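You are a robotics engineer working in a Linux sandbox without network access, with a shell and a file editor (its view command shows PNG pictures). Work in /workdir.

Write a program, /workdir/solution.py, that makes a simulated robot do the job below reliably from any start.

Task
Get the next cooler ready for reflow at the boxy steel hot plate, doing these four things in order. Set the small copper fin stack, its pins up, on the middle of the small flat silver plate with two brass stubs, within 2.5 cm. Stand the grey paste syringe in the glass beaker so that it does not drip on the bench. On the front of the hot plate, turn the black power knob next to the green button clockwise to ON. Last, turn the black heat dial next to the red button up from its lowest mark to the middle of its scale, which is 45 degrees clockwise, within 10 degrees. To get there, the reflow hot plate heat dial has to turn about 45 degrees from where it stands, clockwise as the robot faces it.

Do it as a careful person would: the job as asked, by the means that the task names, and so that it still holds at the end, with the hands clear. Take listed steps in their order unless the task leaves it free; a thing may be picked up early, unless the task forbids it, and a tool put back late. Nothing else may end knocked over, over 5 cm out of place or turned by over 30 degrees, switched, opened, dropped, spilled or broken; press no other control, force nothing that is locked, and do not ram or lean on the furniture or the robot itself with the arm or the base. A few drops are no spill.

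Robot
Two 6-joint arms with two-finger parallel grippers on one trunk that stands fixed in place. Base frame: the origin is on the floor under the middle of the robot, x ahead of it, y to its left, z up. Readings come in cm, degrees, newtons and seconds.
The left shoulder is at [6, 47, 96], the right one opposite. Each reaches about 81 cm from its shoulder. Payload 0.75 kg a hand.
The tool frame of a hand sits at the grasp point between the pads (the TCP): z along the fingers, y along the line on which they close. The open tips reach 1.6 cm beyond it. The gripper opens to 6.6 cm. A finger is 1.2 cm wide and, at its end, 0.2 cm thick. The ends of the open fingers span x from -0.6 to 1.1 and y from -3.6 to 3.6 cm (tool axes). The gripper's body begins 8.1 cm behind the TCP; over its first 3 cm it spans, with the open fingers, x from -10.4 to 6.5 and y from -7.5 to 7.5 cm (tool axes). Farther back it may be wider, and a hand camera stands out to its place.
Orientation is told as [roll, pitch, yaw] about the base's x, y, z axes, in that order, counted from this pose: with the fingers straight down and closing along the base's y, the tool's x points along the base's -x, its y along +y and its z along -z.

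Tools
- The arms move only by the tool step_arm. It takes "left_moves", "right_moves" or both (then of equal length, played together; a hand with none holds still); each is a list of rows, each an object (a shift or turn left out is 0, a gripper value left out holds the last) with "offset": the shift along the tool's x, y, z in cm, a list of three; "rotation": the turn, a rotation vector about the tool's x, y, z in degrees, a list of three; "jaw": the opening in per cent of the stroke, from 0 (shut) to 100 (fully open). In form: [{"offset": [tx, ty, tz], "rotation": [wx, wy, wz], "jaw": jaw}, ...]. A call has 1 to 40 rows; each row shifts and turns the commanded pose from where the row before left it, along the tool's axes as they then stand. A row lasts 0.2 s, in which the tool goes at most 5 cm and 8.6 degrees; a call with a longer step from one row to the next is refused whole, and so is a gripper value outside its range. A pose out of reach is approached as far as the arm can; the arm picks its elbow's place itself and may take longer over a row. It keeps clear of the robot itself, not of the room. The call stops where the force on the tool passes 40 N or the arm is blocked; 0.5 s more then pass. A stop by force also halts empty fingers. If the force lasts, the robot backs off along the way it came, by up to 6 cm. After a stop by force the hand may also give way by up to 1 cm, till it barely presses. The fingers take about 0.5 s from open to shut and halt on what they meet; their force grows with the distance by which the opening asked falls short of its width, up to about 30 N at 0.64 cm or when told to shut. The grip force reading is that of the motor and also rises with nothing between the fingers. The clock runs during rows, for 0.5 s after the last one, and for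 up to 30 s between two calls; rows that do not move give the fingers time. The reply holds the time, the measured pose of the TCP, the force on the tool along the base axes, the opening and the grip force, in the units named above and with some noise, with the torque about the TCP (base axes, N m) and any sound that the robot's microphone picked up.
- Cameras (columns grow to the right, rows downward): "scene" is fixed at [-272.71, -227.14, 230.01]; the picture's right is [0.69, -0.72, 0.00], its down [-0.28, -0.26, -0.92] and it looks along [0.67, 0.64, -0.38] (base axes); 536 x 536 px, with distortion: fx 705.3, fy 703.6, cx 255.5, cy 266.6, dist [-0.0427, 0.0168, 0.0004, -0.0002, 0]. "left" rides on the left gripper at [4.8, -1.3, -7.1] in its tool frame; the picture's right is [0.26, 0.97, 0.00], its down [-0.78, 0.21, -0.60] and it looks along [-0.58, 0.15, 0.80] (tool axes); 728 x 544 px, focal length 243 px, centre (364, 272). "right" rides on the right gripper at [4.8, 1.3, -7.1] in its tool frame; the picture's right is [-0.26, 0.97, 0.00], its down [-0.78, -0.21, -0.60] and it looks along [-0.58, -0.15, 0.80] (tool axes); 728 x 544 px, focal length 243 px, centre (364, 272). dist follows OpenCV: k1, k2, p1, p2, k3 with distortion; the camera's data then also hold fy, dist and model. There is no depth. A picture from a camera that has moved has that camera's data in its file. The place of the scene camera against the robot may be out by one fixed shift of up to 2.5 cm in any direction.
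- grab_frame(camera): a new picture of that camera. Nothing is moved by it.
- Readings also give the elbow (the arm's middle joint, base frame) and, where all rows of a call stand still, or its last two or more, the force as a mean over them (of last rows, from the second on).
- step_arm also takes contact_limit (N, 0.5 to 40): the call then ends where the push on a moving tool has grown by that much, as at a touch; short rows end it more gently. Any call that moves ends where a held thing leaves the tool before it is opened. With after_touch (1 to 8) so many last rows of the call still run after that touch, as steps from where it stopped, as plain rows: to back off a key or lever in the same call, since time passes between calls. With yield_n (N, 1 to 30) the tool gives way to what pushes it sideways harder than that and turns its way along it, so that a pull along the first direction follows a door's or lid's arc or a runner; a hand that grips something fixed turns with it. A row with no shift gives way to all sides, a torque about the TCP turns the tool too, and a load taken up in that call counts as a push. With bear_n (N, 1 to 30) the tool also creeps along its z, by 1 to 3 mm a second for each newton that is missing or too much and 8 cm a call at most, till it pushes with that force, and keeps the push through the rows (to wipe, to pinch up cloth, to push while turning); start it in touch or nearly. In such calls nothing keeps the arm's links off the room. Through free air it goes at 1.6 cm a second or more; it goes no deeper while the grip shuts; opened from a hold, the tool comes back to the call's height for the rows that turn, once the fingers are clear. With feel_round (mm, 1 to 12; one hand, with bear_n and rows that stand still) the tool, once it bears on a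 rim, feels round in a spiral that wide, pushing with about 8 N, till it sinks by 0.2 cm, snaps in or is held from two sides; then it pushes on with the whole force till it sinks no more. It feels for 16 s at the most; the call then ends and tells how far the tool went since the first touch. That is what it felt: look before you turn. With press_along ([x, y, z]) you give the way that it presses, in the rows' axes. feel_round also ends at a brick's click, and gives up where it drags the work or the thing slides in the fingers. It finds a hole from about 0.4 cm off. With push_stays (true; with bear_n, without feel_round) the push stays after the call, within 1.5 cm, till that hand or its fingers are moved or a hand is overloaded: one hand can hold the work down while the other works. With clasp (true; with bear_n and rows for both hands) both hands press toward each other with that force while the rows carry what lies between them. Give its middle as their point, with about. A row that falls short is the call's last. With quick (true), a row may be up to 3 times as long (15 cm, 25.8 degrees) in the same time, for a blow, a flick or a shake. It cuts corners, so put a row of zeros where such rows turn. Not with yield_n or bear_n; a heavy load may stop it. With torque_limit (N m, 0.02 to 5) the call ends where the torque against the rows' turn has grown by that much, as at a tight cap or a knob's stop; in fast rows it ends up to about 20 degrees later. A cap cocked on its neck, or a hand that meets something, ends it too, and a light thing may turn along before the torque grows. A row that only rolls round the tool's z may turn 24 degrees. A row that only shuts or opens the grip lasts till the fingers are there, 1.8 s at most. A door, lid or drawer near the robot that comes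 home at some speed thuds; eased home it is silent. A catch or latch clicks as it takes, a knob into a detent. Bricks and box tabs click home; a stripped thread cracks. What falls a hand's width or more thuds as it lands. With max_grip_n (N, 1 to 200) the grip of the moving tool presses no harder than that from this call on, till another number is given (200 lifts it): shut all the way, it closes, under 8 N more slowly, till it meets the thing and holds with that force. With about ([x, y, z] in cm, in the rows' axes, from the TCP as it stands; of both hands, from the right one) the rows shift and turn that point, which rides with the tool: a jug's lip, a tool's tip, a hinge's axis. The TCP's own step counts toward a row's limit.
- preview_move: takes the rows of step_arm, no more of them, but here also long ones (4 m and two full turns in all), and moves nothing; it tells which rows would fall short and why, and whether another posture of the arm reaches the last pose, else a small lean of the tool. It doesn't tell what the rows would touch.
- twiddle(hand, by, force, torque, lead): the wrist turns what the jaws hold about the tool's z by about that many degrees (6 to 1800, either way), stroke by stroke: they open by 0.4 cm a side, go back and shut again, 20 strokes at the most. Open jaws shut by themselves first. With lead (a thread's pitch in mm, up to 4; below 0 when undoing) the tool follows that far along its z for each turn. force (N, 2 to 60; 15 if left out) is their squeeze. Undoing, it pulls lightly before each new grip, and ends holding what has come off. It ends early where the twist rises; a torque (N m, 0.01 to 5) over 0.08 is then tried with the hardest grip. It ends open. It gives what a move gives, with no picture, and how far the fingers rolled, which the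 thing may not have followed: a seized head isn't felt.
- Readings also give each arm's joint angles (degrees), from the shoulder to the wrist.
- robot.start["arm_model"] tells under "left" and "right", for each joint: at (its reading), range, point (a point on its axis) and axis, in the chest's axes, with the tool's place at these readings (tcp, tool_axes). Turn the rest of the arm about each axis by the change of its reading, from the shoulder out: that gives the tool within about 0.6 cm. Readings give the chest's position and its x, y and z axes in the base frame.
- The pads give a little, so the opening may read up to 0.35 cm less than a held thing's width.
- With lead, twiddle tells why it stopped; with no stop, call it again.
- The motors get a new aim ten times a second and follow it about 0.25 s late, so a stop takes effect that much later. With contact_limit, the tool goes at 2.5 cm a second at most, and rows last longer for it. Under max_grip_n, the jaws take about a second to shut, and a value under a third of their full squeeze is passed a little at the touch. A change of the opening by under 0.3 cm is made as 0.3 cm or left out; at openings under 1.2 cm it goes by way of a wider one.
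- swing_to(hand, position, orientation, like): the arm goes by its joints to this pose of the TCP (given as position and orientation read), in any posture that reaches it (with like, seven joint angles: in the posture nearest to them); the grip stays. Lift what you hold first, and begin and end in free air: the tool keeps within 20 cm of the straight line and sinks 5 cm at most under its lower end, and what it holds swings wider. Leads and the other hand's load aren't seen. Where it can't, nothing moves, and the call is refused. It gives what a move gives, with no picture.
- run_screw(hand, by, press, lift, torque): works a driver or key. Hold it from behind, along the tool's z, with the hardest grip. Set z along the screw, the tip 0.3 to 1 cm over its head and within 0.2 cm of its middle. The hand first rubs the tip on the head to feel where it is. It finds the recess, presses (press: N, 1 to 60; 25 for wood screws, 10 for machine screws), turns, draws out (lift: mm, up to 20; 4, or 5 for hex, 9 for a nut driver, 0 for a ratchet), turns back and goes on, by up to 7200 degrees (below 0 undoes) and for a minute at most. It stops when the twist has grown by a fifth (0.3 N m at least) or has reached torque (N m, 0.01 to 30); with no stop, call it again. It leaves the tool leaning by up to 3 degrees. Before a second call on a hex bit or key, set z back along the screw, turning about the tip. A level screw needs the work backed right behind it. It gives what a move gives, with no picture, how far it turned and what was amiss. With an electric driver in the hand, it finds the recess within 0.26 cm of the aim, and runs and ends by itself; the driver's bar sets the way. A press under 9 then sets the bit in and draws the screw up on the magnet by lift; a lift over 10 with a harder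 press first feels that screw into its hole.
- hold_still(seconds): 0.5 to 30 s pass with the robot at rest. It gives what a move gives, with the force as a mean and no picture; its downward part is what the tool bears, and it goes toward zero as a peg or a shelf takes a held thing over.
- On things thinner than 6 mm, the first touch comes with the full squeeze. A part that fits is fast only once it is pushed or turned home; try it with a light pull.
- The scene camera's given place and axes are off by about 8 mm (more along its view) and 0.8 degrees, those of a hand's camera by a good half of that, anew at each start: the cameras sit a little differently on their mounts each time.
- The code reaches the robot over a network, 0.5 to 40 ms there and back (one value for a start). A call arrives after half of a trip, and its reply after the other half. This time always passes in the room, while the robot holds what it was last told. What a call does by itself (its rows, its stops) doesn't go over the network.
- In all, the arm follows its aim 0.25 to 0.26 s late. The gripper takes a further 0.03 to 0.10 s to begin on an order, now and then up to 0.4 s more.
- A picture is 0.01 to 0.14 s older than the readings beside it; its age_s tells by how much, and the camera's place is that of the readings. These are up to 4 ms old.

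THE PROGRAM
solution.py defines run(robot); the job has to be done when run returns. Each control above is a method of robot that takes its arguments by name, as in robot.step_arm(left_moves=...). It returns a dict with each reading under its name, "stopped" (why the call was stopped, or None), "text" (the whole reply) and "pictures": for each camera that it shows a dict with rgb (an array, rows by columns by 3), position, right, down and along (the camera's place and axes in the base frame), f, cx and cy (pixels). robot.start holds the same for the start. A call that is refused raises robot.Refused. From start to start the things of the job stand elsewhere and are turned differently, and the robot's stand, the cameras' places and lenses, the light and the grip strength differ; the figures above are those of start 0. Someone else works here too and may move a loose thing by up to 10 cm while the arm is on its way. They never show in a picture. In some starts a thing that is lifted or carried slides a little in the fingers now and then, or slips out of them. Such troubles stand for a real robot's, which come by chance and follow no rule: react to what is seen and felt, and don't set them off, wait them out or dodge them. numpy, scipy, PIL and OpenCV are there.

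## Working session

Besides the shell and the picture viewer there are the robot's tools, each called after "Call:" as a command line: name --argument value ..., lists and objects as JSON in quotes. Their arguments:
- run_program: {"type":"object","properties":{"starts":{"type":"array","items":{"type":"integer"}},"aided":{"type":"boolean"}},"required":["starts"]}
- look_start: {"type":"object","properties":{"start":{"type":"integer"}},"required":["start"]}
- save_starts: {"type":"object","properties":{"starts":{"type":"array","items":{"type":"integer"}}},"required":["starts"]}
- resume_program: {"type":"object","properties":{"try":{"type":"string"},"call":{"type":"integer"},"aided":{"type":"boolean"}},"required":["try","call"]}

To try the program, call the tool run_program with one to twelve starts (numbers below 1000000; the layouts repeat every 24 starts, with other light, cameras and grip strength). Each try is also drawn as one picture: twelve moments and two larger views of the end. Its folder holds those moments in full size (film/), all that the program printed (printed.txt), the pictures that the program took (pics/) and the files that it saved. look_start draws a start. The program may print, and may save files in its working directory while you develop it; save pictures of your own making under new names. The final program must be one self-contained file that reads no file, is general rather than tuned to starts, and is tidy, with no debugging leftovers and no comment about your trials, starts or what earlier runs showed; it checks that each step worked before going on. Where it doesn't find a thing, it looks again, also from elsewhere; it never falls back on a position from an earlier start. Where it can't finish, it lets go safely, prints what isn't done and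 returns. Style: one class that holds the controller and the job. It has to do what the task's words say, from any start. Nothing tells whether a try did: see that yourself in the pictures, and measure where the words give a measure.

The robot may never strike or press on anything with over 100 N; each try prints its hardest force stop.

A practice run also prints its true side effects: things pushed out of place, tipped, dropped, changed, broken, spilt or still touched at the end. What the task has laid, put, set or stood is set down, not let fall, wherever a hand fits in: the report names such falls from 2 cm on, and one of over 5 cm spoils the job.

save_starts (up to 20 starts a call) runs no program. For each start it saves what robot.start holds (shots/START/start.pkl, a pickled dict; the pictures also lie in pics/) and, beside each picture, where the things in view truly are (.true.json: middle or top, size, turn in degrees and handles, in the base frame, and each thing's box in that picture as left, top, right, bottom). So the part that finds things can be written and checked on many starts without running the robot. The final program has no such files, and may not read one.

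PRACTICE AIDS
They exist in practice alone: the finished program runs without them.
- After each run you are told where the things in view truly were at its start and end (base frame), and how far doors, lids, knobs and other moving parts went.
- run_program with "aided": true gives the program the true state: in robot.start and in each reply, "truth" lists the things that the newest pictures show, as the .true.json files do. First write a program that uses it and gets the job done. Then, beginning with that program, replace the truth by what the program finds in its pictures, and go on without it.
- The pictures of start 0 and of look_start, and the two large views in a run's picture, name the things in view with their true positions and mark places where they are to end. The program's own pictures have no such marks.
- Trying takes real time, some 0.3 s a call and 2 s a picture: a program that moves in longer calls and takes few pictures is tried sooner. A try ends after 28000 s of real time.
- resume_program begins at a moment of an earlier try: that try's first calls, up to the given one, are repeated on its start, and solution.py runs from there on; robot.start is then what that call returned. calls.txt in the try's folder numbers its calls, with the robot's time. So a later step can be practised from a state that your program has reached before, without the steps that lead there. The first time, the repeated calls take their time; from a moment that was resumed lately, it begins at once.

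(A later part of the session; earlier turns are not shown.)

```bash
cd /workdir; ls; wc -l src/*.py; cat src/a_head.py src/b_model.py
```

```text
__pycache__
ana.py
dev.py
devjob.py
fing.py
fit1.py
fit2.py
kin.py
lay.py
lg.sh
meas.py
mont.py
off.py
pics
runs
sfm.py
sheet.py
shots
solution.py
src
start0
summ.py
tmp
  115 src/a_head.py
  176 src/b_model.py
  216 src/c_calib.py
   63 src/d_find.py
  261 src/e_move.py
  170 src/f_stack.py
   57 src/g_syringe.py
   42 src/h_knob.py
 1100 total
"""Gets a cooler ready for reflow with two arms and their hand cameras.

Lengths are in cm, angles in degrees, poses are 4 x 4 matrices. The job is planned in the bench
frame: its origin lies on the bench under the middle of the hot plate's front panel, x runs into
the panel, y to the left and z up.
"""
from itertools import product
from types import SimpleNamespace

import cv2
import numpy as np
from scipy import fft
from scipy.optimize import least_squares
from scipy.spatial.transform import Rotation

X, Y, Z = range(3)
inv = np.linalg.inv
norm = np.linalg.norm


def shift(x=0.0, y=0.0, z=0.0):
    pose = np.tile(np.eye(4), np.broadcast(x, y, z).shape + (1, 1))
    pose[..., X, 3], pose[..., Y, 3], pose[..., Z, 3] = x, y, z
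    return pose


def turn(axis, degrees):
    angle = np.radians(degrees)
    i, j = (axis + 1) % 3, (axis + 2) % 3
    pose = np.tile(np.eye(4), np.shape(angle) + (1, 1))
    pose[..., i, i] = pose[..., j, j] = np.cos(angle)
    pose[..., j, i], pose[..., i, j] = np.sin(angle), -np.sin(angle)
    return pose


def screw(vector):
    """The pose for a shift and a rotation vector."""
    pose = shift(*vector[:3])
    pose[:3, :3] = Rotation.from_rotvec(vector[3:], degrees=True).as_matrix()
    return pose


def unscrew(pose):
    return np.r_[pose[:3, 3], Rotation.from_matrix(pose[:3, :3]).as_rotvec(degrees=True)]


def lying(x, y, yaw, z=0.0):
    return shift(x, y, z) @ turn(Z, yaw)


def carry(pose, points):
    return np.asarray(points) @ np.swapaxes(pose[..., :3, :3], -1, -2) + pose[..., None, :3, 3]


def grid(*axes):
    return np.array(list(product(*axes)), float)


def disc(axis, level, size, centre=(0.0, 0.0), count=20):
    angle = np.linspace(0, 2 * np.pi, count, endpoint=False)
    return np.insert(size * np.c_[np.cos(angle), np.sin(angle)] + centre, axis, level, axis=1)


def arc(y, x):
    return np.degrees(np.arctan2(y, x))


def wrap(angle, period=360.0):
    return (angle + period / 2) % period - period / 2


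# The arms.
SIDE = {"left": 1, "right": -1}
OTHER = {"left": "right", "right": "left"}
SHOULDER = {hand: np.array([6.0, 47.0 * side, 96.0]) for hand, side in SIDE.items()}
UPPER_ARM, ELBOW_SET, FOREARM, HAND = 30.0, 5.96, 30.0, 19.97
JOINT_LOW = np.array([-120.0, -95.0, 31.0, -165.0, 14.0, -165.0])
JOINT_HIGH = np.array([120.0, 66.0, 165.0, 165.0, 120.0, 165.0])
DOWN = turn(Y, 180.0)
STROKE, TIP = 6.6, 1.6

# The shoulder gives so many degrees per N cm, and sags so many per cm of the arm's radius. To rise or to sink,
# its command has to lead by a fixed part and by a part that grows with the radius.
SHOULDER_GIVE, SAG = 0.0037, 0.022
SHOULDER_LEAD, LEAD_PER_CM = np.array([-0.2, 0.35]), np.array([-0.045, -0.013])

# How far the six joint readings and the shift and turn of a hand camera's mount may be out.
ARM_DOUBT = np.array([1.2, 1.2, 1.5, 3.0, 2.5, 3.0, 0.45, 0.45, 0.45, 0.3, 0.3, 0.3])


def links(hand, joints):
    """The frames of elbow, wrist and tool in the base frame."""
    q, sign = np.moveaxis(joints, -1, 0), -SIDE[hand]
    elbow = shift(*SHOULDER[hand]) @ turn(Z, sign * q[0]) @ turn(Y, q[1]) @ shift(ELBOW_SET, 0, UPPER_ARM)
    wrist = elbow @ turn(Y, q[2]) @ shift(z=FOREARM) @ turn(Z, sign * q[3])
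    return elbow, wrist, wrist @ turn(Y, q[4]) @ turn(Z, sign * q[5]) @ shift(z=HAND)


def radius(hand, joints):
    return norm((links(hand, joints)[2][:3, 3] - SHOULDER[hand])[:2])


def joints_for(hand, pose):
    """The joint angles for a tool pose in the base frame; past its reach the arm is straight."""
    x, y, z = np.moveaxis(pose[..., :3, 3] - HAND * pose[..., :3, Z] - SHOULDER[hand], -1, 0)
    upper, crook = np.hypot(UPPER_ARM, ELBOW_SET), arc(ELBOW_SET, UPPER_ARM)
    cosine = (x * x + y * y + z * z - upper ** 2 - FOREARM ** 2) / (2 * upper * FOREARM)
    bend = np.arccos(np.clip(cosine, -1, 1))
    lean = arc(np.hypot(x, y), z) - arc(FOREARM * np.sin(bend), upper + FOREARM * np.cos(bend)) - crook
    elbow, sign = np.degrees(bend) + crook, -SIDE[hand]
    rest = turn(Y, -lean - elbow) @ turn(Z, -arc(y, x)) @ pose
    return np.stack([sign * arc(y, x), lean, elbow, sign * arc(rest[..., 1, 2], rest[..., 0, 2]),
                     np.degrees(np.arccos(np.clip(rest[..., 2, 2], -1, 1))),
                     sign * arc(rest[..., 2, 1], -rest[..., 2, 0])], axis=-1)


def part(points, channel="grey", inside=1):
    """A convex piece of an outline; inside tells whether it is lighter (1), darker (-1) or either (0)."""
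    return SimpleNamespace(points=np.vstack(points), channel=channel, inside=inside)


# The hot plate.
GREEN, RED = np.array([-0.75, 2.23, 4.8]), np.array([-0.75, -3.4, 4.8])
BUTTON_WIDTH = 2.3
KNOBS = {"power knob": np.array([0.0, 9.8, 4.8]), "heat dial": np.array([0.0, -10.8, 6.0])}
HOT_PLATE = [
    part([grid([0.0], [-1.8, 8.78], [8.14, 10.81])], inside=-1),
    part([grid([0.09], [-14.3, 14.3], [1.5, 11.62])]),
    part([grid([2.14], [-13.0, 13.05], [14.87]), grid([26.0], [-13.0, 13.05], [15.08])], inside=0),
]



def block(half_length, half_width, bottom, top, middle=0.0):
    return grid([middle - half_length, middle + half_length], [-half_width, half_width], [bottom, top])


def shell(xs, ys, zs):
    """Points about 1.6 cm apart on the faces of a box."""
    points = grid(*(np.linspace(low, high, int((high - low) / 1.8) + 2) for low, high in (xs, ys, zs)))
    return points[((points == points.min(axis=0)) | (points == points.max(axis=0))).any(axis=1)]


def patch(x0, x1, y0, y1):
    return grid(np.arange(x0, x1 + 0.01, 0.1), np.arange(y0, y1 + 0.01, 0.1))


def surround(x0, x1, half_width, gap):
    """The inside of a rectangle, followed by a strip beyond each of its sides."""
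    w = half_width
    return [patch(x0, x1, -w, w), patch(x0, x1, w + gap, w + gap + 0.7), patch(x0, x1, -w - gap - 0.7, -w - gap),
            patch(x1 + gap, x1 + gap + 0.7, -w, w), patch(x0 - gap - 0.7, x0 - gap, -w, w)]


# The loose things: their outlines, and the patches at some level by which they are first spotted.
STACK, PLATE, SYRINGE, BEAKER = "fin stack", "cold plate", "syringe", "beaker"
STACK_HEIGHT, PLATE_HEIGHT, BARREL, RIM, RIM_HEIGHT = 2.3, 1.4, 0.9, 3.5, 9.45
THINGS = {
    STACK: SimpleNamespace(
        parts=[part([block(4.0, 3.0, 0.0, 0.3)], "copper"), part([block(3.5, 2.5, 0.3, STACK_HEIGHT)], "copper")],
        level=1.0, patches=surround(-3.7, 3.7, 2.7, 0.8), period=180.0, proof=0.5,
        width=5.0, jaw=STROKE, skin=shell((-4.0, 4.0), (-3.0, 3.0), (0.0, STACK_HEIGHT))),
    PLATE: SimpleNamespace(
        parts=[part([block(5.0, 3.5, PLATE_HEIGHT, PLATE_HEIGHT)])],
        level=PLATE_HEIGHT, patches=surround(-4.7, 4.7, 3.2, 0.7), period=180.0, proof=0.62),
    SYRINGE: SimpleNamespace(
        parts=[part([disc(X, -5.0, BARREL, (0, BARREL)), disc(X, 3.0, BARREL, (0, BARREL)), disc(X, 3.8, 0.25, (0, BARREL))]),
               part([block(0.15, 1.5, 0.0, 1.8, -5.15)]),
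               part([disc(X, 3.8, 0.2, (0, BARREL)), disc(X, 5.3, 0.2, (0, BARREL))])],
        level=1.0, patches=surround(-5.0, 3.4, 0.5, 0.8)[:3] + [patch(4.0, 5.3, 0.7, 1.3), patch(-6.8, -6.0, -1, 1)],
        period=360.0, proof=0.62, width=2 * BARREL, jaw=3.6,
        skin=np.vstack([disc(X, x, size, (0, BARREL), 8) for x, size in
                        zip((-5.3, -5.0, -3.4, -1.8, -0.2, 1.4, 3.0, 5.3), (1.5, *[BARREL] * 6, 0.2))])),
    BEAKER: SimpleNamespace(
        parts=[part([disc(Z, RIM_HEIGHT, RIM + 0.12, count=32)], "lines")],
        level=RIM_HEIGHT, patches=[disc(Z, 0, size, count=200)[:, :2] for size in (RIM, RIM - 0.7, RIM + 0.7)],
        period=0.01, proof=0.48),
}
BULK = {STACK: (4.0, 3.0, STACK_HEIGHT / 2), PLATE: (5.5, 3.5, PLATE_HEIGHT / 2), SYRINGE: (5.3, 1.2, BARREL)}
CELL = 0.25
MAP_X, MAP_Y = np.arange(-36.0, 12.0, CELL), np.arange(-48.0, 48.0, CELL)
MAP = np.dstack(np.meshgrid(MAP_X, MAP_Y, [0.0], indexing="ij"))

# A finger, with y counted from its pad: its outline toward the camera, and its hull.
FINGER_EDGE = np.array([[-1.79, 0.43, -2.95], [-0.18, 0.0, 1.58], [0.82, 0.03, 1.64], [1.19, 1.11, -0.45]])
FINGER = np.vstack([grid([-0.2, 0.85], [0.0, 0.2], [TIP]), grid([-1.1, 1.3], [0.2, 1.25], [-1.0]),
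                    grid([-2.0, 1.9], [0.5, 2.1], [-3.5]), grid([-2.4, 2.9], [0.7, 2.5], [-5.2])])
KNUCKLE = grid([-2.4, 2.9], [0.0, 2.6], [-4.6, -7.0])


def fingers(points, width):
    return [(points + [0, width / 2, 0]) * [1, side, 1] for side in (1, -1)]


def finger_distance(points, width):
    """About how far points in the tool frame lie from the fingers."""
    x, y, z = points[..., X], abs(points[..., Y]) - width / 2, points[..., Z]
    sections = FINGER.reshape(-1, 4, 3)[::-1]
    (x0, y0), (x1, y1) = ([np.interp(z, sections[:, 0, Z], sections[:, corner, axis]) for axis in (X, Y)] for corner in (0, 3))
    return np.max([x0 - x, x - x1, y0 - y, y - y1, z - TIP], axis=0)


TIPS = shift(0.33, 0.0, TIP)
FINGER_SKIN = np.vstack([FINGER[:12] + share * (FINGER[4:] - FINGER[:12]) for share in (0.0, 0.33, 0.67)]
                        + [FINGER[12:], grid([-1.8, 2.0], [0.0, 2.5], [-6.8])])
BODY = np.vstack([shell((-1.5, 1.5), (-7.5, 7.5), (-9.3, -7.6)), shell((-3.6, 3.2), (-3.5, 3.5), (-13.0, -8.5)),
                  shell((-11.3, -6.3), (-2.3, 2.3), (-14.3, -9.3)), shell((4.0, 6.5), (-2.5, 2.5), (-9.5, -7.2))])


def box_distance(points, pose, half):
    beyond = abs(carry(inv(pose), points) - [0, 0, half[Z]]) - half
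    return norm(np.maximum(beyond, 0), axis=-1) + np.minimum(beyond.max(axis=-1), 0)


def pointing(azimuth, tilt, roll=0.0):
    """The tool turned so that it points by tilt from straight down toward azimuth, its camera underneath."""
    return turn(Z, azimuth) @ turn(Y, -np.asarray(tilt)) @ DOWN @ turn(Z, roll)


RUN_UP = 6.0


def stack_grasps():
    """Grasps across the fins in the stack's frame, and what each costs for being slanted or off the middle."""
    flip, tilt, along = grid((0, 180), (-12, 0, 12, 24, 34, 44), (0.0, -1.0, -2.0)).T
    tips = shift(along, 0.0, 0.7 + 0.5 * abs(np.sin(np.radians(tilt))))
    return turn(Z, flip) @ tips @ pointing(0.0, tilt) @ inv(TIPS), (tilt / 40) ** 2 + along ** 2


STACK_GRASPS, STACK_GRASP_COSTS = stack_grasps()


SYRINGE_END, RELEASE_JAW = 5.3, 2.7


def syringe_grasps():
    """Grasps just below the flange, in a frame on the barrel's axis: the hold, the hand's lean about the barrel, the cost."""
    flip, slant, lean, spare = grid((1, -1), np.arange(-20, 41, 10), (-24, -12, 0, 12, 24), (0.0, 1.2)).T
    along = -4.15 + spare + 1.6 * np.tan(np.radians(np.maximum(slant + 19, 0)))
    holds = shift(along) @ pointing(90 + 90 * flip, -flip * slant) @ inv(TIPS)
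    leans = turn(X, lean)
    tips = carry(leans @ holds, np.vstack(fingers(FINGER, THINGS[SYRINGE].jaw)))
    depth = (tips[..., Z].min(axis=1) + BARREL) / -(leans @ holds)[:, Z, Z]
    return holds @ shift(z=depth), leans, (slant / 40) ** 2 + (lean / 16) ** 2 + spare


SYRINGE_HOLDS, SYRINGE_LEANS, SYRINGE_GRASP_COSTS = syringe_grasps()


KNOB_JAW = 4.0


def knob_holds():
    """Holds on the pointer's half of a knob's blade in the blade's frame, and what each costs for being skewed or steep."""
    skew, tilt, roll = grid(np.arange(-30, 31, 7.5), (15, 20, 25, 30, 40, 50, 60, 70, 80), (0, 180)).T
    holds = shift(-1.8, 0.0, 0.8) @ pointing(skew, tilt, roll) @ inv(TIPS) @ shift(z=0.5 + 0.5 * np.cos(np.radians(tilt)))
    front = carry(holds, np.vstack(fingers(FINGER[:4], 0.6 * KNOB_JAW)))[..., X].max(axis=1)
    return shift(np.minimum(-1.1 - front, 0.0)) @ holds, (skew / 15) ** 2 + ((tilt - 65) / 35) ** 2


KNOB_HOLDS, KNOB_HOLD_COSTS = knob_holds()


def blade(name, angle):
    """The frame of a knob's blade, z along its pointer, when it is turned by some angle from its lowest mark."""
    return shift(*KNOBS[name]) @ turn(X, np.asarray(angle) - 45.0)


def sample(image, pixels):
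    pixels = pixels.astype(np.float32)
    return cv2.remap(image, pixels[..., 0], pixels[..., 1], cv2.INTER_LINEAR)


def seek_edge(image, free, pixels, normals, reach, inside):
    """How far along each normal the best edge lies, and how strong it is (-1 where it is hidden)."""
    steps = np.arange(-reach - 1.5, reach + 1.6, 0.5)
    track = pixels[:, None] + steps[:, None] * normals[:, None]
    profile = sample(image, track)
    slope = profile[:, :-4] - profile[:, 4:]
    slope = slope * inside if inside else abs(slope)
    best = slope[:, 1:-1].argmax(axis=1) + 1
    before, peak, after = (slope[np.arange(len(best)), best + i] for i in (-1, 0, 1))
    seen = sample(free, track).min(axis=1) > 0.99
    offset = steps[best + 2] + 0.25 * np.clip((before - after) / np.minimum(before - 2 * peak + after, -1e-6), -1, 1)
    return offset, np.where(seen, np.maximum(peak, 0.0) * (peak >= np.maximum(before, after)), -1.0)


def soften(errors):
    """Residuals whose squares make a Cauchy loss."""
    return np.sign(errors) * np.sqrt(np.log1p(errors ** 2))
```

```bash
cd /workdir; cat src/c_calib.py src/d_find.py
```

```text
class Trouble(Exception):
    """A step of the job cannot be finished."""


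class Job:
    def __init__(self, robot):
        self.robot = robot
        self.reading = dict(robot.start)
        self.views = []
        self.optics = {hand: robot.start["pictures"][hand] for hand in SIDE}
        self.mount = {hand: inv(self.read_pose(hand)) @ self.read_camera(self.optics[hand]) for hand in SIDE}
        self.hands = []
        self.errors = {hand: np.zeros(12) for hand in SIDE}
        self.finger_marks = {}
        self.stand = np.zeros(4)
        self.strain = {hand: np.zeros(6) for hand in SIDE}
        self.held = {hand: None for hand in SIDE}
        self.places = {}
        self.stack_level = 0.0
        self.flange = None
        self.slack = 4.0

    # Readings

    def read_pose(self, hand):
        roll, pitch, yaw = self.reading[f"{hand}_orientation"]
        return shift(*self.reading[f"{hand}_position"]) @ turn(Z, yaw) @ turn(Y, pitch) @ turn(X, roll) @ DOWN

    @staticmethod
    def read_camera(picture):
        pose = shift(*picture["position"])
        pose[:3, :3] = np.column_stack([picture["right"], picture["down"], picture["along"]])
        return pose

    def joints(self, hand):
        return joints_for(hand, self.read_pose(hand))

    def width(self, hand):
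        return self.reading[f"{hand}_grip_width"]

    @property
    def bench(self):
        x, y, z, yaw = self.stand
        return lying(x, y, yaw, z)

    def tool(self, hand, joints=None):
        """Where the tool truly is in the bench frame at these joint readings, or at the present ones."""
        joints = self.joints(hand) if joints is None else joints
        return inv(self.bench) @ links(hand, joints + self.errors[hand][:6])[2]

    def aim_for(self, hand, pose):
        """The joint readings at which the tool truly has this pose."""
        return joints_for(hand, self.bench @ pose) - self.errors[hand][:6]

    def lens(self, hand):
        return self.mount[hand] @ screw(self.errors[hand][6:])

    def camera(self, view):
        return self.tool(view.hand, view.joints) @ self.lens(view.hand)

    def project(self, hand, camera, points):
        """The pixels at which a hand's camera sees points; its pose is given in their frame."""
        local, optics = carry(inv(camera), points), self.optics[hand]
        return local[..., :2] / np.maximum(local[..., 2:], 0.3) * optics["f"] + [optics["cx"] - 0.5, optics["cy"] - 0.5]

    # Pictures and calibration

    def snap(self, hand):
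        picture = self.robot.grab_frame(camera=hand)["pictures"][hand]
        colour = cv2.GaussianBlur(np.asarray(picture["rgb"], np.float32), (0, 0), 0.7)
        view = SimpleNamespace(hand=hand, joints=self.joints(hand), colour=colour, grey=np.log(colour.mean(axis=2) + 25.0),
                               free=self.free_pixels(hand), marks=np.zeros((0, 6)))
        tint = np.median((colour / (colour.mean(axis=2, keepdims=True) + 1.0))[::4, ::4][view.free[::4, ::4] > 0], axis=0)
        red, green, blue = np.moveaxis(colour / tint, 2, 0)
        view.copper = np.clip(np.minimum(red - (green + blue) / 2, 3 * (red - green) - 1.5 * np.maximum(green - blue, 0)) / (red + 30.0), 0.0, 0.25) * 2
        view.lines = np.minimum(cv2.morphologyEx(view.grey, cv2.MORPH_BLACKHAT, np.ones((9, 9), np.uint8)), 0.35)
        self.views.append(view)
        return view

    def free_pixels(self, hand):
        """The mask of the pixels that the fingers and their load leave free."""
        hidden = np.zeros(np.shape(self.optics[hand]["rgb"])[:2], np.uint8)
        load = [] if self.held[hand] is None else [self.held[hand]]
        for points in fingers(FINGER, self.width(hand)) + fingers(KNUCKLE, self.width(hand)) + load:
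            cv2.fillConvexPoly(hidden, cv2.convexHull(self.project(hand, self.lens(hand), points).astype(np.int32)), 1)
        return 1.0 - cv2.dilate(hidden, np.ones((9, 9), np.uint8)).astype(np.float32)

    def find_buttons(self, view):
        """The pixels of the green and the red button and the bench origin that they imply, or None."""
        red, green, blue = np.moveaxis(view.colour, 2, 0)
        camera, optics = self.bench @ self.camera(view), self.optics[view.hand]
        blobs = []
        for tinted in (green - np.maximum(red, blue) > 0.2 * (green + 25), red - np.maximum(green, blue) > 0.5 * (red + 25)):
            _, _, stats, centres = cv2.connectedComponentsWithStats(tinted.astype(np.uint8))
            blobs.append([(centre, area) for centre, (_, _, w, h, area) in zip(centres[1:], stats[1:])
                          if area > 25 and area > 0.55 * w * h and max(w, h) < 2.2 * min(w, h)])
        best, least = None, 1.0
        for pair in product(*blobs):
            pixels, areas = (np.array(values) for values in zip(*pair))
            rays = np.c_[(pixels - [optics["cx"], optics["cy"]]) / optics["f"], np.ones(2)] @ camera[:3, :3].T
            depths = np.linalg.lstsq((rays * [[1], [-1]]).T, GREEN - RED, rcond=None)[0]
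            depth = depths.mean()
            if not 10 < depth < 80:
                continue
            sizes = np.sqrt(areas * 4 / np.pi / norm(rays, axis=1)) * depth / optics["f"] / BUTTON_WIDTH
            misfit = norm(depths[0] * rays[0] - depths[1] * rays[1] - GREEN + RED) / 1.5 + abs(np.log(sizes / 0.85)).max()
            if misfit < least:
                best, least = (pixels, camera[:3, 3] + depth * rays[0] - GREEN), misfit
        return best

    def mark_fingers(self, hand):
        """Fits the camera's place on the hand to the outline of the open fingers."""
        views = [view for view in self.views if view.hand == hand]
        image = np.clip(np.max([view.grey for view in views], axis=0), np.log(60), np.log(150))
        shares = np.linspace(0.12, 0.88, 8)[:, None]
        points, normals = [], []
        for corners in fingers(FINGER_EDGE, self.width(hand)):
            pixels = self.project(hand, self.mount[hand], corners)
            for i in range(3):
                normal = (pixels[i + 1] - pixels[i])[::-1] * [-1, 1]
                points += list(corners[i] + shares * (corners[i + 1] - corners[i]))
                normals += [normal / norm(normal) * np.sign(normal @ (pixels[i] - pixels.mean(axis=0)))] * len(shares)
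        points, normals = np.array(points), np.array(normals)
        tries = grid(*[np.arange(-1.5, 1.6, 0.2)] * 3)
        pixels = self.project(hand, self.mount[hand] @ shift(*tries.T), points)
        contrast = np.clip(sample(image, pixels + 4 * normals) - sample(image, pixels - 4 * normals), -0.4, 0.4)
        self.errors[hand][6:9] = tries[np.argmax(contrast.sum(axis=1) - 0.1 * (tries ** 2).sum(axis=1))]
        for reach in (10, 6, 4, 3):
            pixels = self.project(hand, self.lens(hand), points)
            offset, strength = seek_edge(image, np.ones_like(image), pixels, normals, reach, -1)
            self.finger_marks[hand] = np.c_[points, normals, (pixels * normals).sum(axis=1) + offset][strength > 0.06]
            self.adjust(reach / 3)
        for view in views:
            view.free = self.free_pixels(hand)

    def trace(self, view, parts, pose, reach):
        """Seeks the outline of a thing in a view.

        Gives for each outline point a mark (the point in the thing's frame, the edge's normal
        in the picture and its level along that normal), how far off the edge lay, and its strength.
        """
        camera = inv(pose) @ self.camera(view)
        shapes = [(piece, self.project(view.hand, camera, piece.points).astype(np.float32)) for piece in parts
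                  if carry(inv(camera), piece.points)[:, Z].min() > 1.0]
        found = [np.zeros((0, 8))]
        for piece, pixels in shapes:
            ring = cv2.convexHull(pixels, returnPoints=False).ravel()
            starts, ends = pixels[ring], pixels[np.roll(ring, -1)]
            lengths = norm(ends - starts, axis=1)
            run = np.r_[0, np.cumsum(lengths)]
            count = int(np.clip(run[-1] / 4, 8, 70))
            marks = (np.arange(count) + 0.5) * run[-1] / count
            edge = np.searchsorted(run, marks) - 1
            share = ((marks - run[edge]) / lengths[edge])[:, None]
            points = piece.points[ring[edge]] * (1 - share) + piece.points[np.roll(ring, -1)[edge]] * share
            normals = (ends - starts)[edge, ::-1] * [1, -1] / lengths[edge, None]
            spots = self.project(view.hand, camera, points)
            offset, strength = seek_edge(getattr(view, piece.channel), view.free, spots, normals, reach, piece.inside)
            outer = np.ones(count, bool)
            for other, corners in shapes:
                if other is not piece and other.inside == piece.inside:
                    hull = cv2.convexHull(corners)
                    outer &= [cv2.pointPolygonTest(hull, tuple(spot), True) < -1.0 for spot in spots]
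            marks = np.c_[points, normals, (spots * normals).sum(axis=1) + offset, offset, strength]
            found.append(marks[outer])
        return np.vstack(found)

    def adjust(self, scale):
        """Fits the joint offsets, the camera mounts and the bench frame to all marks."""
        groups = []
        for hand in SIDE:
            views = [view for view in self.views if view.hand == hand]
            if views:
                groups.append((hand, np.array([view.joints for view in views]),
                               np.repeat(np.arange(len(views)), [len(view.marks) for view in views]),
                               np.vstack([view.marks for view in views])))
        before = self.stand.copy()

        def misses(hand, cameras, marks):
            pixels = self.project(hand, cameras, marks[:, None, :3])[:, 0]
            return (pixels * marks[:, 3:5]).sum(axis=1) - marks[:, 5]

        def residuals(values):
            self.errors, self.stand = {"left": values[:12], "right": values[12:24]}, values[24:]
            errors = []
            for hand, joints, owners, marks in groups:
                errors.append(misses(hand, (self.tool(hand, joints) @ self.lens(hand))[owners], marks))
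                if hand in self.finger_marks:
                    errors.append(misses(hand, self.lens(hand), self.finger_marks[hand]))
            return np.r_[soften(np.concatenate(errors) / scale), values[:24] / np.tile(ARM_DOUBT, 2),
                         (values[24:27] - before[:3]) / 30.0, values[27] / 5.0]

        residuals(least_squares(residuals, np.r_[self.errors["left"], self.errors["right"], self.stand],
                                method="lm", x_scale=1.0, ftol=1e-4, max_nfev=600).x)

    def align(self, views, reaches):
        """Refines the calibration with the edges of the hot plate in these views."""
        for reach in reaches:
            for view in views:
                marks = self.trace(view, HOT_PLATE, np.eye(4), reach)
                view.marks = marks[marks[:, 7] > 0.06, :6]
            self.adjust(max(reach / 4, 0.6))

    def calibrate(self):
        sightings = [(view, self.find_buttons(view)) for view in self.views]
        sightings = [(view, found) for view, found in sightings if found]
        self.stand[:3] = np.median([found[1] for _, found in sightings], axis=0)
        for hand in self.hands:
            self.mark_fingers(hand)
        for view, (pixels, _) in sightings:
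            view.marks = np.tile(np.c_[np.repeat([GREEN, RED], 2, axis=0), np.tile(np.eye(2), (2, 1)), pixels.ravel()], (4, 1))
        for scale in (20.0, 5.0, 2.0):
            self.adjust(scale)
        self.align(self.views, (10, 7, 5, 3, 2))

    # Finding the loose things

    def overhead(self, views, channel, level):
        """A map of one channel at a level above the bench, against its background; unseen cells are NaN."""
        layers = []
        for view in views:
            pixels = self.project(view.hand, self.camera(view), MAP + [0, 0, level])
            layer = np.where(sample(view.free, pixels) > 0.99, sample(getattr(view, channel), pixels), np.nan)
            if np.isfinite(layer).any():
                layers.append(layer - np.nanmedian(layer))
        layers = np.sort(layers + [np.full(MAP.shape[:2], np.nan)], axis=0)
        counts = np.isfinite(layers).sum(axis=0)[None]
        return np.mean([np.take_along_axis(layers, rank, 0)[0] for rank in (np.maximum(counts - 1, 0) // 2, counts // 2)], axis=0)

    def spot(self, name, views, height):
        """The likeliest few places (x, y, yaw) of a thing."""
        thing = THINGS[name]
        chart = self.overhead(views, thing.parts[0].channel, thing.level + height)
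        spectrum = fft.rfft2(np.clip(np.nan_to_num(chart), -0.1, 0.45).astype(np.float32))
        yaws, scores = np.arange(0.0, thing.period, 10.0), []
        for yaw in yaws:
            means = []
            for points in thing.patches:
                kernel = np.zeros(chart.shape, np.float32)
                np.add.at(kernel, tuple(np.rint(-turn(Z, yaw)[:2, :2] @ points.T / CELL).astype(int)), 1 / len(points))
                means.append(fft.irfft2(spectrum * fft.rfft2(kernel)))
            scores.append(means[0] - (np.max(means[1:], axis=0) + np.mean(means[1:], axis=0)) / 2)
        scores = np.array(scores)
        scores[:, (MAP[..., X] > -1.0) & (abs(MAP[..., Y]) < 16.0)] = -1.0
        places = []
        for _ in range(5):
            k, i, j = np.unravel_index(scores.argmax(), scores.shape)
            places.append(np.array([MAP_X[i], MAP_Y[j], yaws[k]]))
            near = np.hypot(MAP[..., X] - MAP_X[i], MAP[..., Y] - MAP_Y[j]) < 3.0
            scores[(abs(wrap(yaws - yaws[k], thing.period)) < 55)[:, None, None] & near] = -1.0
        return places

    def fit(self, parts, views, pose_of, values, doubt, reaches=(9, 6, 4, 2)):
        """Fits the values that pose a thing to its edges; also gives the share of its outline that was met."""
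        cameras = [self.camera(view) for view in views]
        for reach in reaches:
            marks = [self.trace(view, parts, pose_of(values), reach) for view in views]
            strong = [found[found[:, 7] > 0.04] for found in marks]

            def misses(trial):
                return np.concatenate([(self.project(view.hand, camera, carry(pose_of(trial), found[:, :3])) * found[:, 3:5]).sum(axis=1)
                                       - found[:, 5] for camera, view, found in zip(cameras, views, strong)])

            values = least_squares(lambda trial, start=values: np.r_[soften(misses(trial) / max(reach / 3, 1.0)),
                                                                     (trial - start) / doubt],
                                   values, method="lm", x_scale=1.0, ftol=1e-3).x
        seen = sum((found[:, 7] >= 0).sum() for found in marks)
        return values, (abs(misses(values)) < 1.5).sum() / max(seen, 0.75 * max(map(len, marks)), 20)

    def find(self, name, views, height=0.0):
        """The place (x, y, yaw) of a thing that stands at this height in these views, or None."""
        tries = self.spot(name, views, height) + ([self.places[name]] if name in self.places else [])
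        fits = [self.fit(THINGS[name].parts, views, lambda values: lying(*values, height), place, [1.0, 1.0, 10.0])
                for place in tries]
        self.last_fits = fits
        place, share = max(fits, key=lambda result: result[1])
        return place if share > THINGS[name].proof else None
```

```bash
cd /workdir; cat src/e_move.py
```

```text
    # Clearance

    def distance(self, points, ignore=()):
        """How far points in the bench frame are from the nearest obstacle."""
        boxes = [(shift(13.5), (13.5, 15.0, 6.4)), (shift(14.1), (12.0, 13.0, 7.5)), (shift(17.0, 4.0, 34.0), (9.0, 12.0, 10.0)),
                 (shift(22.0, 60.0), (16.0, 24.0, 20.0)), (inv(self.bench) @ shift(-11.0), (30.0, 70.0, 46.5)),
                 (shift(-0.5, -0.6, 3.5), (0.5, 4.1, 1.3))]
        boxes += [(shift(*(pivot + [-1.35, 0, -1.7])), (1.35, 1.7, 1.7)) for name, pivot in KNOBS.items() if name not in ignore]
        boxes += [(lying(*self.places[name]), half) for name, half in BULK.items() if name in self.places and name not in ignore]
        gaps = [box_distance(points, pose, np.array(half)) for pose, half in boxes]
        if "bench" not in ignore:
            gaps.append(points[..., Z] - (0.0 if BEAKER in self.places else RIM_HEIGHT))
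        if BEAKER in self.places and BEAKER not in ignore:
            aside = norm(points[..., :2] - self.places[BEAKER][:2], axis=-1) - RIM
            above = points[..., Z] - RIM_HEIGHT
            gaps.append(np.hypot(np.maximum(aside, 0), np.maximum(above, 0)) + np.minimum(np.maximum(aside, above), 0) - 0.5)
        if self.flange is not None and BEAKER not in ignore:
            gaps.append(norm((points - self.flange) * [1.0, 1.0, 1.6], axis=-1) - 1.7)
        return np.min(gaps, axis=0) - self.slack

    def clearance(self, hand, joints, width=STROKE, load=None, ignore=()):
        """The least gap of arm, hand and load at each set of joint readings, less what their place is in doubt."""
        elbow, wrist, tool = (inv(self.bench) @ frame for frame in links(hand, joints + self.errors[hand][:6]))
        skin = np.vstack(fingers(FINGER_SKIN, width) + [BODY] + ([] if load is None else [load]))
        gaps = self.distance(carry(tool, skin), ignore) - np.clip(-0.1 * skin[:, Z], 0.0, 0.8)
        arm = np.concatenate([carry(wrist, grid([0], [0], np.arange(-30, 1, 3))), carry(tool, grid([0], [0], [-17, -14]))], axis=-2)
        return np.minimum(gaps.min(axis=-1), self.distance(arm, ignore).min(axis=-1) - 5.0)

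    def rate(self, hand, poses, width=STROKE, load=None, ignore=(), wanted=1.5):
        """A cost for each pose that grows near the joints' limits and near obstacles, and is infinite beyond."""
        joints = self.aim_for(hand, poses)
        room = np.minimum(joints - JOINT_LOW, JOINT_HIGH - joints).min(axis=-1)
        cost = np.full(room.shape, np.inf)
        reached = np.flatnonzero(room > 0)
        for start in range(0, len(reached), 400):
            some = reached[start:start + 400]
            gap = self.clearance(hand, joints[some], width, load, ignore)
            cost[some] = np.where(gap > 0, 3 * np.maximum(1 - gap / wanted, 0) ** 2 + 3 * np.maximum(1 - room[some] / 20, 0) ** 2, np.inf)
        return cost

    # Moving

    def step(self, hand, rows, **limits):
        self.reading.update(self.robot.step_arm(**{f"{hand}_moves": rows}, **limits))
        return not self.reading["stopped"]

    def wind(self, hand):
        """How far the shoulder's command is ahead of its reading, by the torque that shows in the force."""
        wrist = links(hand, self.joints(hand))[1][:3, 3] - SHOULDER[hand]
        axis = np.cross([0.0, 0.0, 1.0], wrist) / norm(wrist[:2])
        return -SHOULDER_GIVE * np.cross(wrist, self.reading[f"{hand}_ft_force"]) @ axis - SAG * radius(hand, self.joints(hand))

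    def drive(self, hand, path, pace, press=0.0):
        """Takes the arm through a list of joint readings, bearing down with some force; False if it was stopped.

        Friction holds the shoulder until its command leads by enough, so that lead is added to the rows.
        """
        def leads(joints):
            return SHOULDER_LEAD + (LEAD_PER_CM + SHOULDER_GIVE * press) * radius(hand, joints)

        start, shoulder = self.joints(hand), np.eye(6)[1]
        lead = min(self.wind(hand), leads(start)[1]) if press else np.clip(self.wind(hand), *leads(start))
        aims = [start + lead * shoulder]
        for change, joints in zip(np.diff([start, *path], axis=0)[:, 1], path):
            up, down = leads(joints)
            lead = np.clip(lead + 4.0 * change * (down - up), up, down)
            probe = links(hand, np.linspace(aims[-1], joints + lead * shoulder, 9))[2]
            hops = np.array([unscrew(hop) for hop in inv(probe[:-1]) @ probe[1:]])
            count = int(8 * max(norm(hops[:, :3], axis=1).max(), norm(hops[:, 3:], axis=1).max() / 2.2) / pace) + 1
            aims += list(np.linspace(aims[-1], joints + lead * shoulder, count + 1)[1:])
        poses = links(hand, np.array(aims))[2]
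        rows = [{"offset": hop[:3].tolist(), "rotation": hop[3:].tolist()} for hop in map(unscrew, inv(poses[:-1]) @ poses[1:])]
        through = all(self.step(hand, rows[i:i + 40]) for i in range(0, len(rows), 40))
        self.strain[hand] = (self.strain[hand] + path[-1] - self.joints(hand)) * through
        return through

    def nudge(self, hand, pose):
        """One short move to a pose. Where the shoulder would hardly turn, the finer joints stand in for it."""
        goal = self.aim_for(hand, pose)
        change = goal[1] - self.joints(hand)[1]
        if abs(change) < 0.5:
            effect = np.array([unscrew(hop) for hop in inv(pose) @ self.tool(hand, goal + np.eye(6))]).T
            effect[3:] *= 0.05
            goal = goal + np.insert(np.linalg.lstsq(np.delete(effect, 1, axis=1), effect[:, 1] * change, rcond=None)[0], 1, -change)
        return self.drive(hand, [goal], 1.2)

    def miss(self, hand, pose):
        error = unscrew(inv(pose) @ self.tool(hand))
        return max(norm(error[:3]), norm(error[3:]) / 10)

    def settle(self, hand, pose, within=0.2, tries=5):
        """Corrects the tool's pose till it reads right; False if it does not get there."""
        for _ in range(tries):
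            if self.miss(hand, pose) < within or not self.nudge(hand, pose):
                break
        return self.miss(hand, pose) < within

    def relax(self, hand):
        """Takes back the part of the command that the tool could not follow."""
        hop = unscrew(inv(self.tool(hand, self.joints(hand) + self.strain[hand])) @ self.tool(hand))
        count = int(max(norm(hop[:3]), norm(hop[3:]) / 2) / 1.5) + 1
        self.step(hand, [{"offset": (hop[:3] / count).tolist(), "rotation": (hop[3:] / count).tolist()}] * count)
        self.strain[hand] = np.zeros(6)

    def slide(self, hand, pose, stride=1.2):
        """Moves the tool straight to a pose in corrected strides. If something holds it back, it gives up gently."""
        start = self.tool(hand)
        way = unscrew(inv(start) @ pose)
        count = int(max(norm(way[:3]), norm(way[3:]) / 5) / stride) + 1
        for index in range(1, count + 1):
            self.strain[hand] = np.zeros(6)
            waypoint = start @ screw(way * index / count)
            if not (self.nudge(hand, waypoint) and self.settle(hand, waypoint, 0.55, 2)):
                self.relax(hand)
                return False
        return True

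    def route(self, hand, goal, ignore=()):
        """The best way from here to some joint readings, over raised points if need be, and its least gap."""
        def raised(joints):
            pose = self.tool(hand, joints)
            options = [self.aim_for(hand, shift(z=rise) @ pose) for rise in (3.0, 8.0)]
            options += [joints - [0, lean, bend, 0, 0, 0] for lean, bend in ((7, -3), (15, -8), (28, -18))]
            return [[]] + [[option] for option in options if (option > JOINT_LOW - 3).all() and (option < JOINT_HIGH + 3).all()]

        start, load = self.joints(hand), self.held[hand]
        wanted = 3.0 if load is None else 1.8
        gaps = {}
        best = None
        for first, last in product(raised(start), raised(goal)):
            path = [start, *first, *last, goal]
            for a, b in zip(path, path[1:]):
                if (key := (a.tobytes(), b.tobytes())) not in gaps:
                    joints = np.linspace(a, b, int(abs(b - a).max() / 3) + 4)
                    places = self.tool(hand, joints)[:, :3, 3]
                    gaps[key] = self.clearance(hand, joints, self.width(hand), load, ignore), places
            gap, places = (np.concatenate(values) for values in zip(*(gaps[a.tobytes(), b.tobytes()] for a, b in zip(path, path[1:]))))
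            hops = np.r_[0, norm(np.diff(places, axis=0), axis=1)]
            needed = np.minimum(wanted, np.minimum(gap[0] + 0.3 * np.cumsum(hops), gap[-1] + 0.3 * (hops.sum() - np.cumsum(hops))))
            short = np.maximum(needed - gap, 0).max()
            cost = hops.sum() + 60 * short + 2 * len(path) + (0 if load is None else 2 * places[:, Z].max())
            if best is None or cost < best[0]:
                best = cost, path[1:], short
        return best[1:]

    def travel(self, hand, pose, ignore=()):
        """Takes the tool to a pose through free air, after sending the other arm out of the way."""
        self.park(OTHER[hand])
        self.go(hand, self.aim_for(hand, pose), ignore)

    def go(self, hand, goal, ignore=()):
        for _ in range(3):
            path, _ = self.route(hand, goal, ignore)
            if self.drive(hand, path, 3.2 if self.held[hand] is None else 1.6):
                return
        raise Trouble(f"the {hand} arm is blocked")

    def park(self, hand):
        home = joints_for(hand, shift(28.0, SHOULDER[hand][Y], 117.0) @ DOWN)
        if abs(self.joints(hand) - home).max() > 6:
            self.go(hand, home)

    def grip(self, hand, width, **limits):
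        self.step(hand, [{"jaw": 100.0 * min(width / STROKE, 1.0)}, {}], **limits)

    # Looking

    def glance(self, hand):
        self.step(hand, [{}])
        return self.snap(hand)

    def get_bearings(self):
        """Finds the hot plate, and calibrates both arms on it."""
        for hand in SIDE:
            self.drive(hand, [joints_for(hand, shift(28.0, SHOULDER[hand][Y], 117.0) @ DOWN)], 3.2)
        for azimuth, hand in product((20.0, -10.0, 50.0), SIDE):
            side = SIDE[hand]
            self.drive(hand, [joints_for(hand, shift(30.0, 24.0 * side, 116.0) @ pointing(-azimuth * side, 40.0))], 3.2)
            found = self.find_buttons(self.glance(hand))
            if found:
                self.stand[:3] = found[1]
                break
        else:
            raise Trouble("the hot plate is nowhere to be seen")
        azimuth, tilt, roll, away = grid(np.arange(-60, 61, 10), (22, 36, 50), (-30, 0, 30), (24, 30, 36)).T
        poses = shift(-2.0, 0.0, 3.0) @ pointing(azimuth, tilt, roll) @ shift(z=-away)
        for hand in (hand, OTHER[hand]):
            options = np.flatnonzero(self.rate(hand, poses) < 1.0)
            if len(options) < 15:
                continue
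            self.hands.append(hand)
            joints = self.aim_for(hand, poses[options])
            chosen = [norm(joints - joints.mean(axis=0), axis=1).argmin()]
            for _ in range(4):
                chosen.append(norm((joints[:, None] - joints[chosen]) * [2, 2, 1, 1, 1, 0.5], axis=2).min(axis=1).argmax())
            for index in chosen[:1] + sorted(chosen[1:], key=lambda index: joints[index, 5]):
                self.travel(hand, poses[options[index]])
                self.glance(hand)
        self.calibrate()
        self.slack = 0.0

    def vantage(self, points, away, hands, tilt, unlike):
        """A hand and a pose from which it sees some points from about that far, unlike some earlier views."""
        azimuth, tilts, aside, back = grid(np.arange(-105, 106, 15), (0, 15, 30, 45, 60), (-0.05, 0.2), away + np.array([0, 5, 11, 20])).T
        poses = shift(*points.mean(axis=0)) @ pointing(azimuth, tilts) @ shift(aside * back, 0.0, -back)
        options = []
        for hand in hands:
            cameras = poses @ self.lens(hand)
            cost = self.rate(hand, poses, self.width(hand), self.held[hand], wanted=4.0) + abs(tilts - tilt) / 25 + (back - away) / 6
            cost += 15 * (1 - sample(self.free_pixels(hand), self.project(hand, cameras, points)).mean(axis=1))
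            cost += abs(self.aim_for(hand, poses) - self.joints(hand)).max(axis=1) / 60
            for view in unlike:
                cost += 4 * np.exp(-norm(cameras[:, :3, 3] - self.camera(view)[:3, 3], axis=1) / 10)
            options.append((cost.min(), hand, poses[cost.argmin()]))
        cost, hand, pose = min(options, key=lambda option: option[0])
        if not np.isfinite(cost):
            raise Trouble("no camera can be brought to look there")
        return hand, pose

    def look(self, points, away, hands=None, tilt=10.0, unlike=()):
        hand, pose = self.vantage(points, away, hands or self.hands, tilt, unlike)
        self.travel(hand, pose)
        return self.observe(hand)

    def observe(self, hand):
        view = self.glance(hand)
        self.align([view], (5, 2))
        return view

    def survey(self, unlike=()):
        """Views of the whole bench in front of the hot plate."""
        views = []
        for y in (-20.0, 0.0, 20.0):
            views.append(self.look(grid(np.arange(-28, -1, 3), y + np.arange(-12, 13, 3), [1.0]), 27.0, unlike=[*unlike, *views]))
        return views

    def note(self, name, views, height=0.0):
        """Updates the place of a thing from some views; False if they do not show it."""
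        place = self.find(name, views, height)
        if place is None:
            return False
        if name in self.places:
            place[2] = self.places[name][2] + wrap(place[2] - self.places[name][2], THINGS[name].period)
        self.places[name] = place
        return True

    def search(self, name):
        """Finds a thing anew: near its last place first, then all over the bench, from ever other points."""
        views = []
        if name in self.places:
            x, y, _ = self.places[name]
            for away in (22.0, 28.0):
                views.append(self.look(grid(x + np.arange(-9, 10, 3), y + np.arange(-9, 10, 3), [THINGS[name].level]), away, unlike=views))
                if self.note(name, views):
                    return
        for _ in range(2):
            views += self.survey(views)
            if self.note(name, views[-3:]) or self.note(name, views):
                return
        raise Trouble(f"the {name} cannot be found")
```

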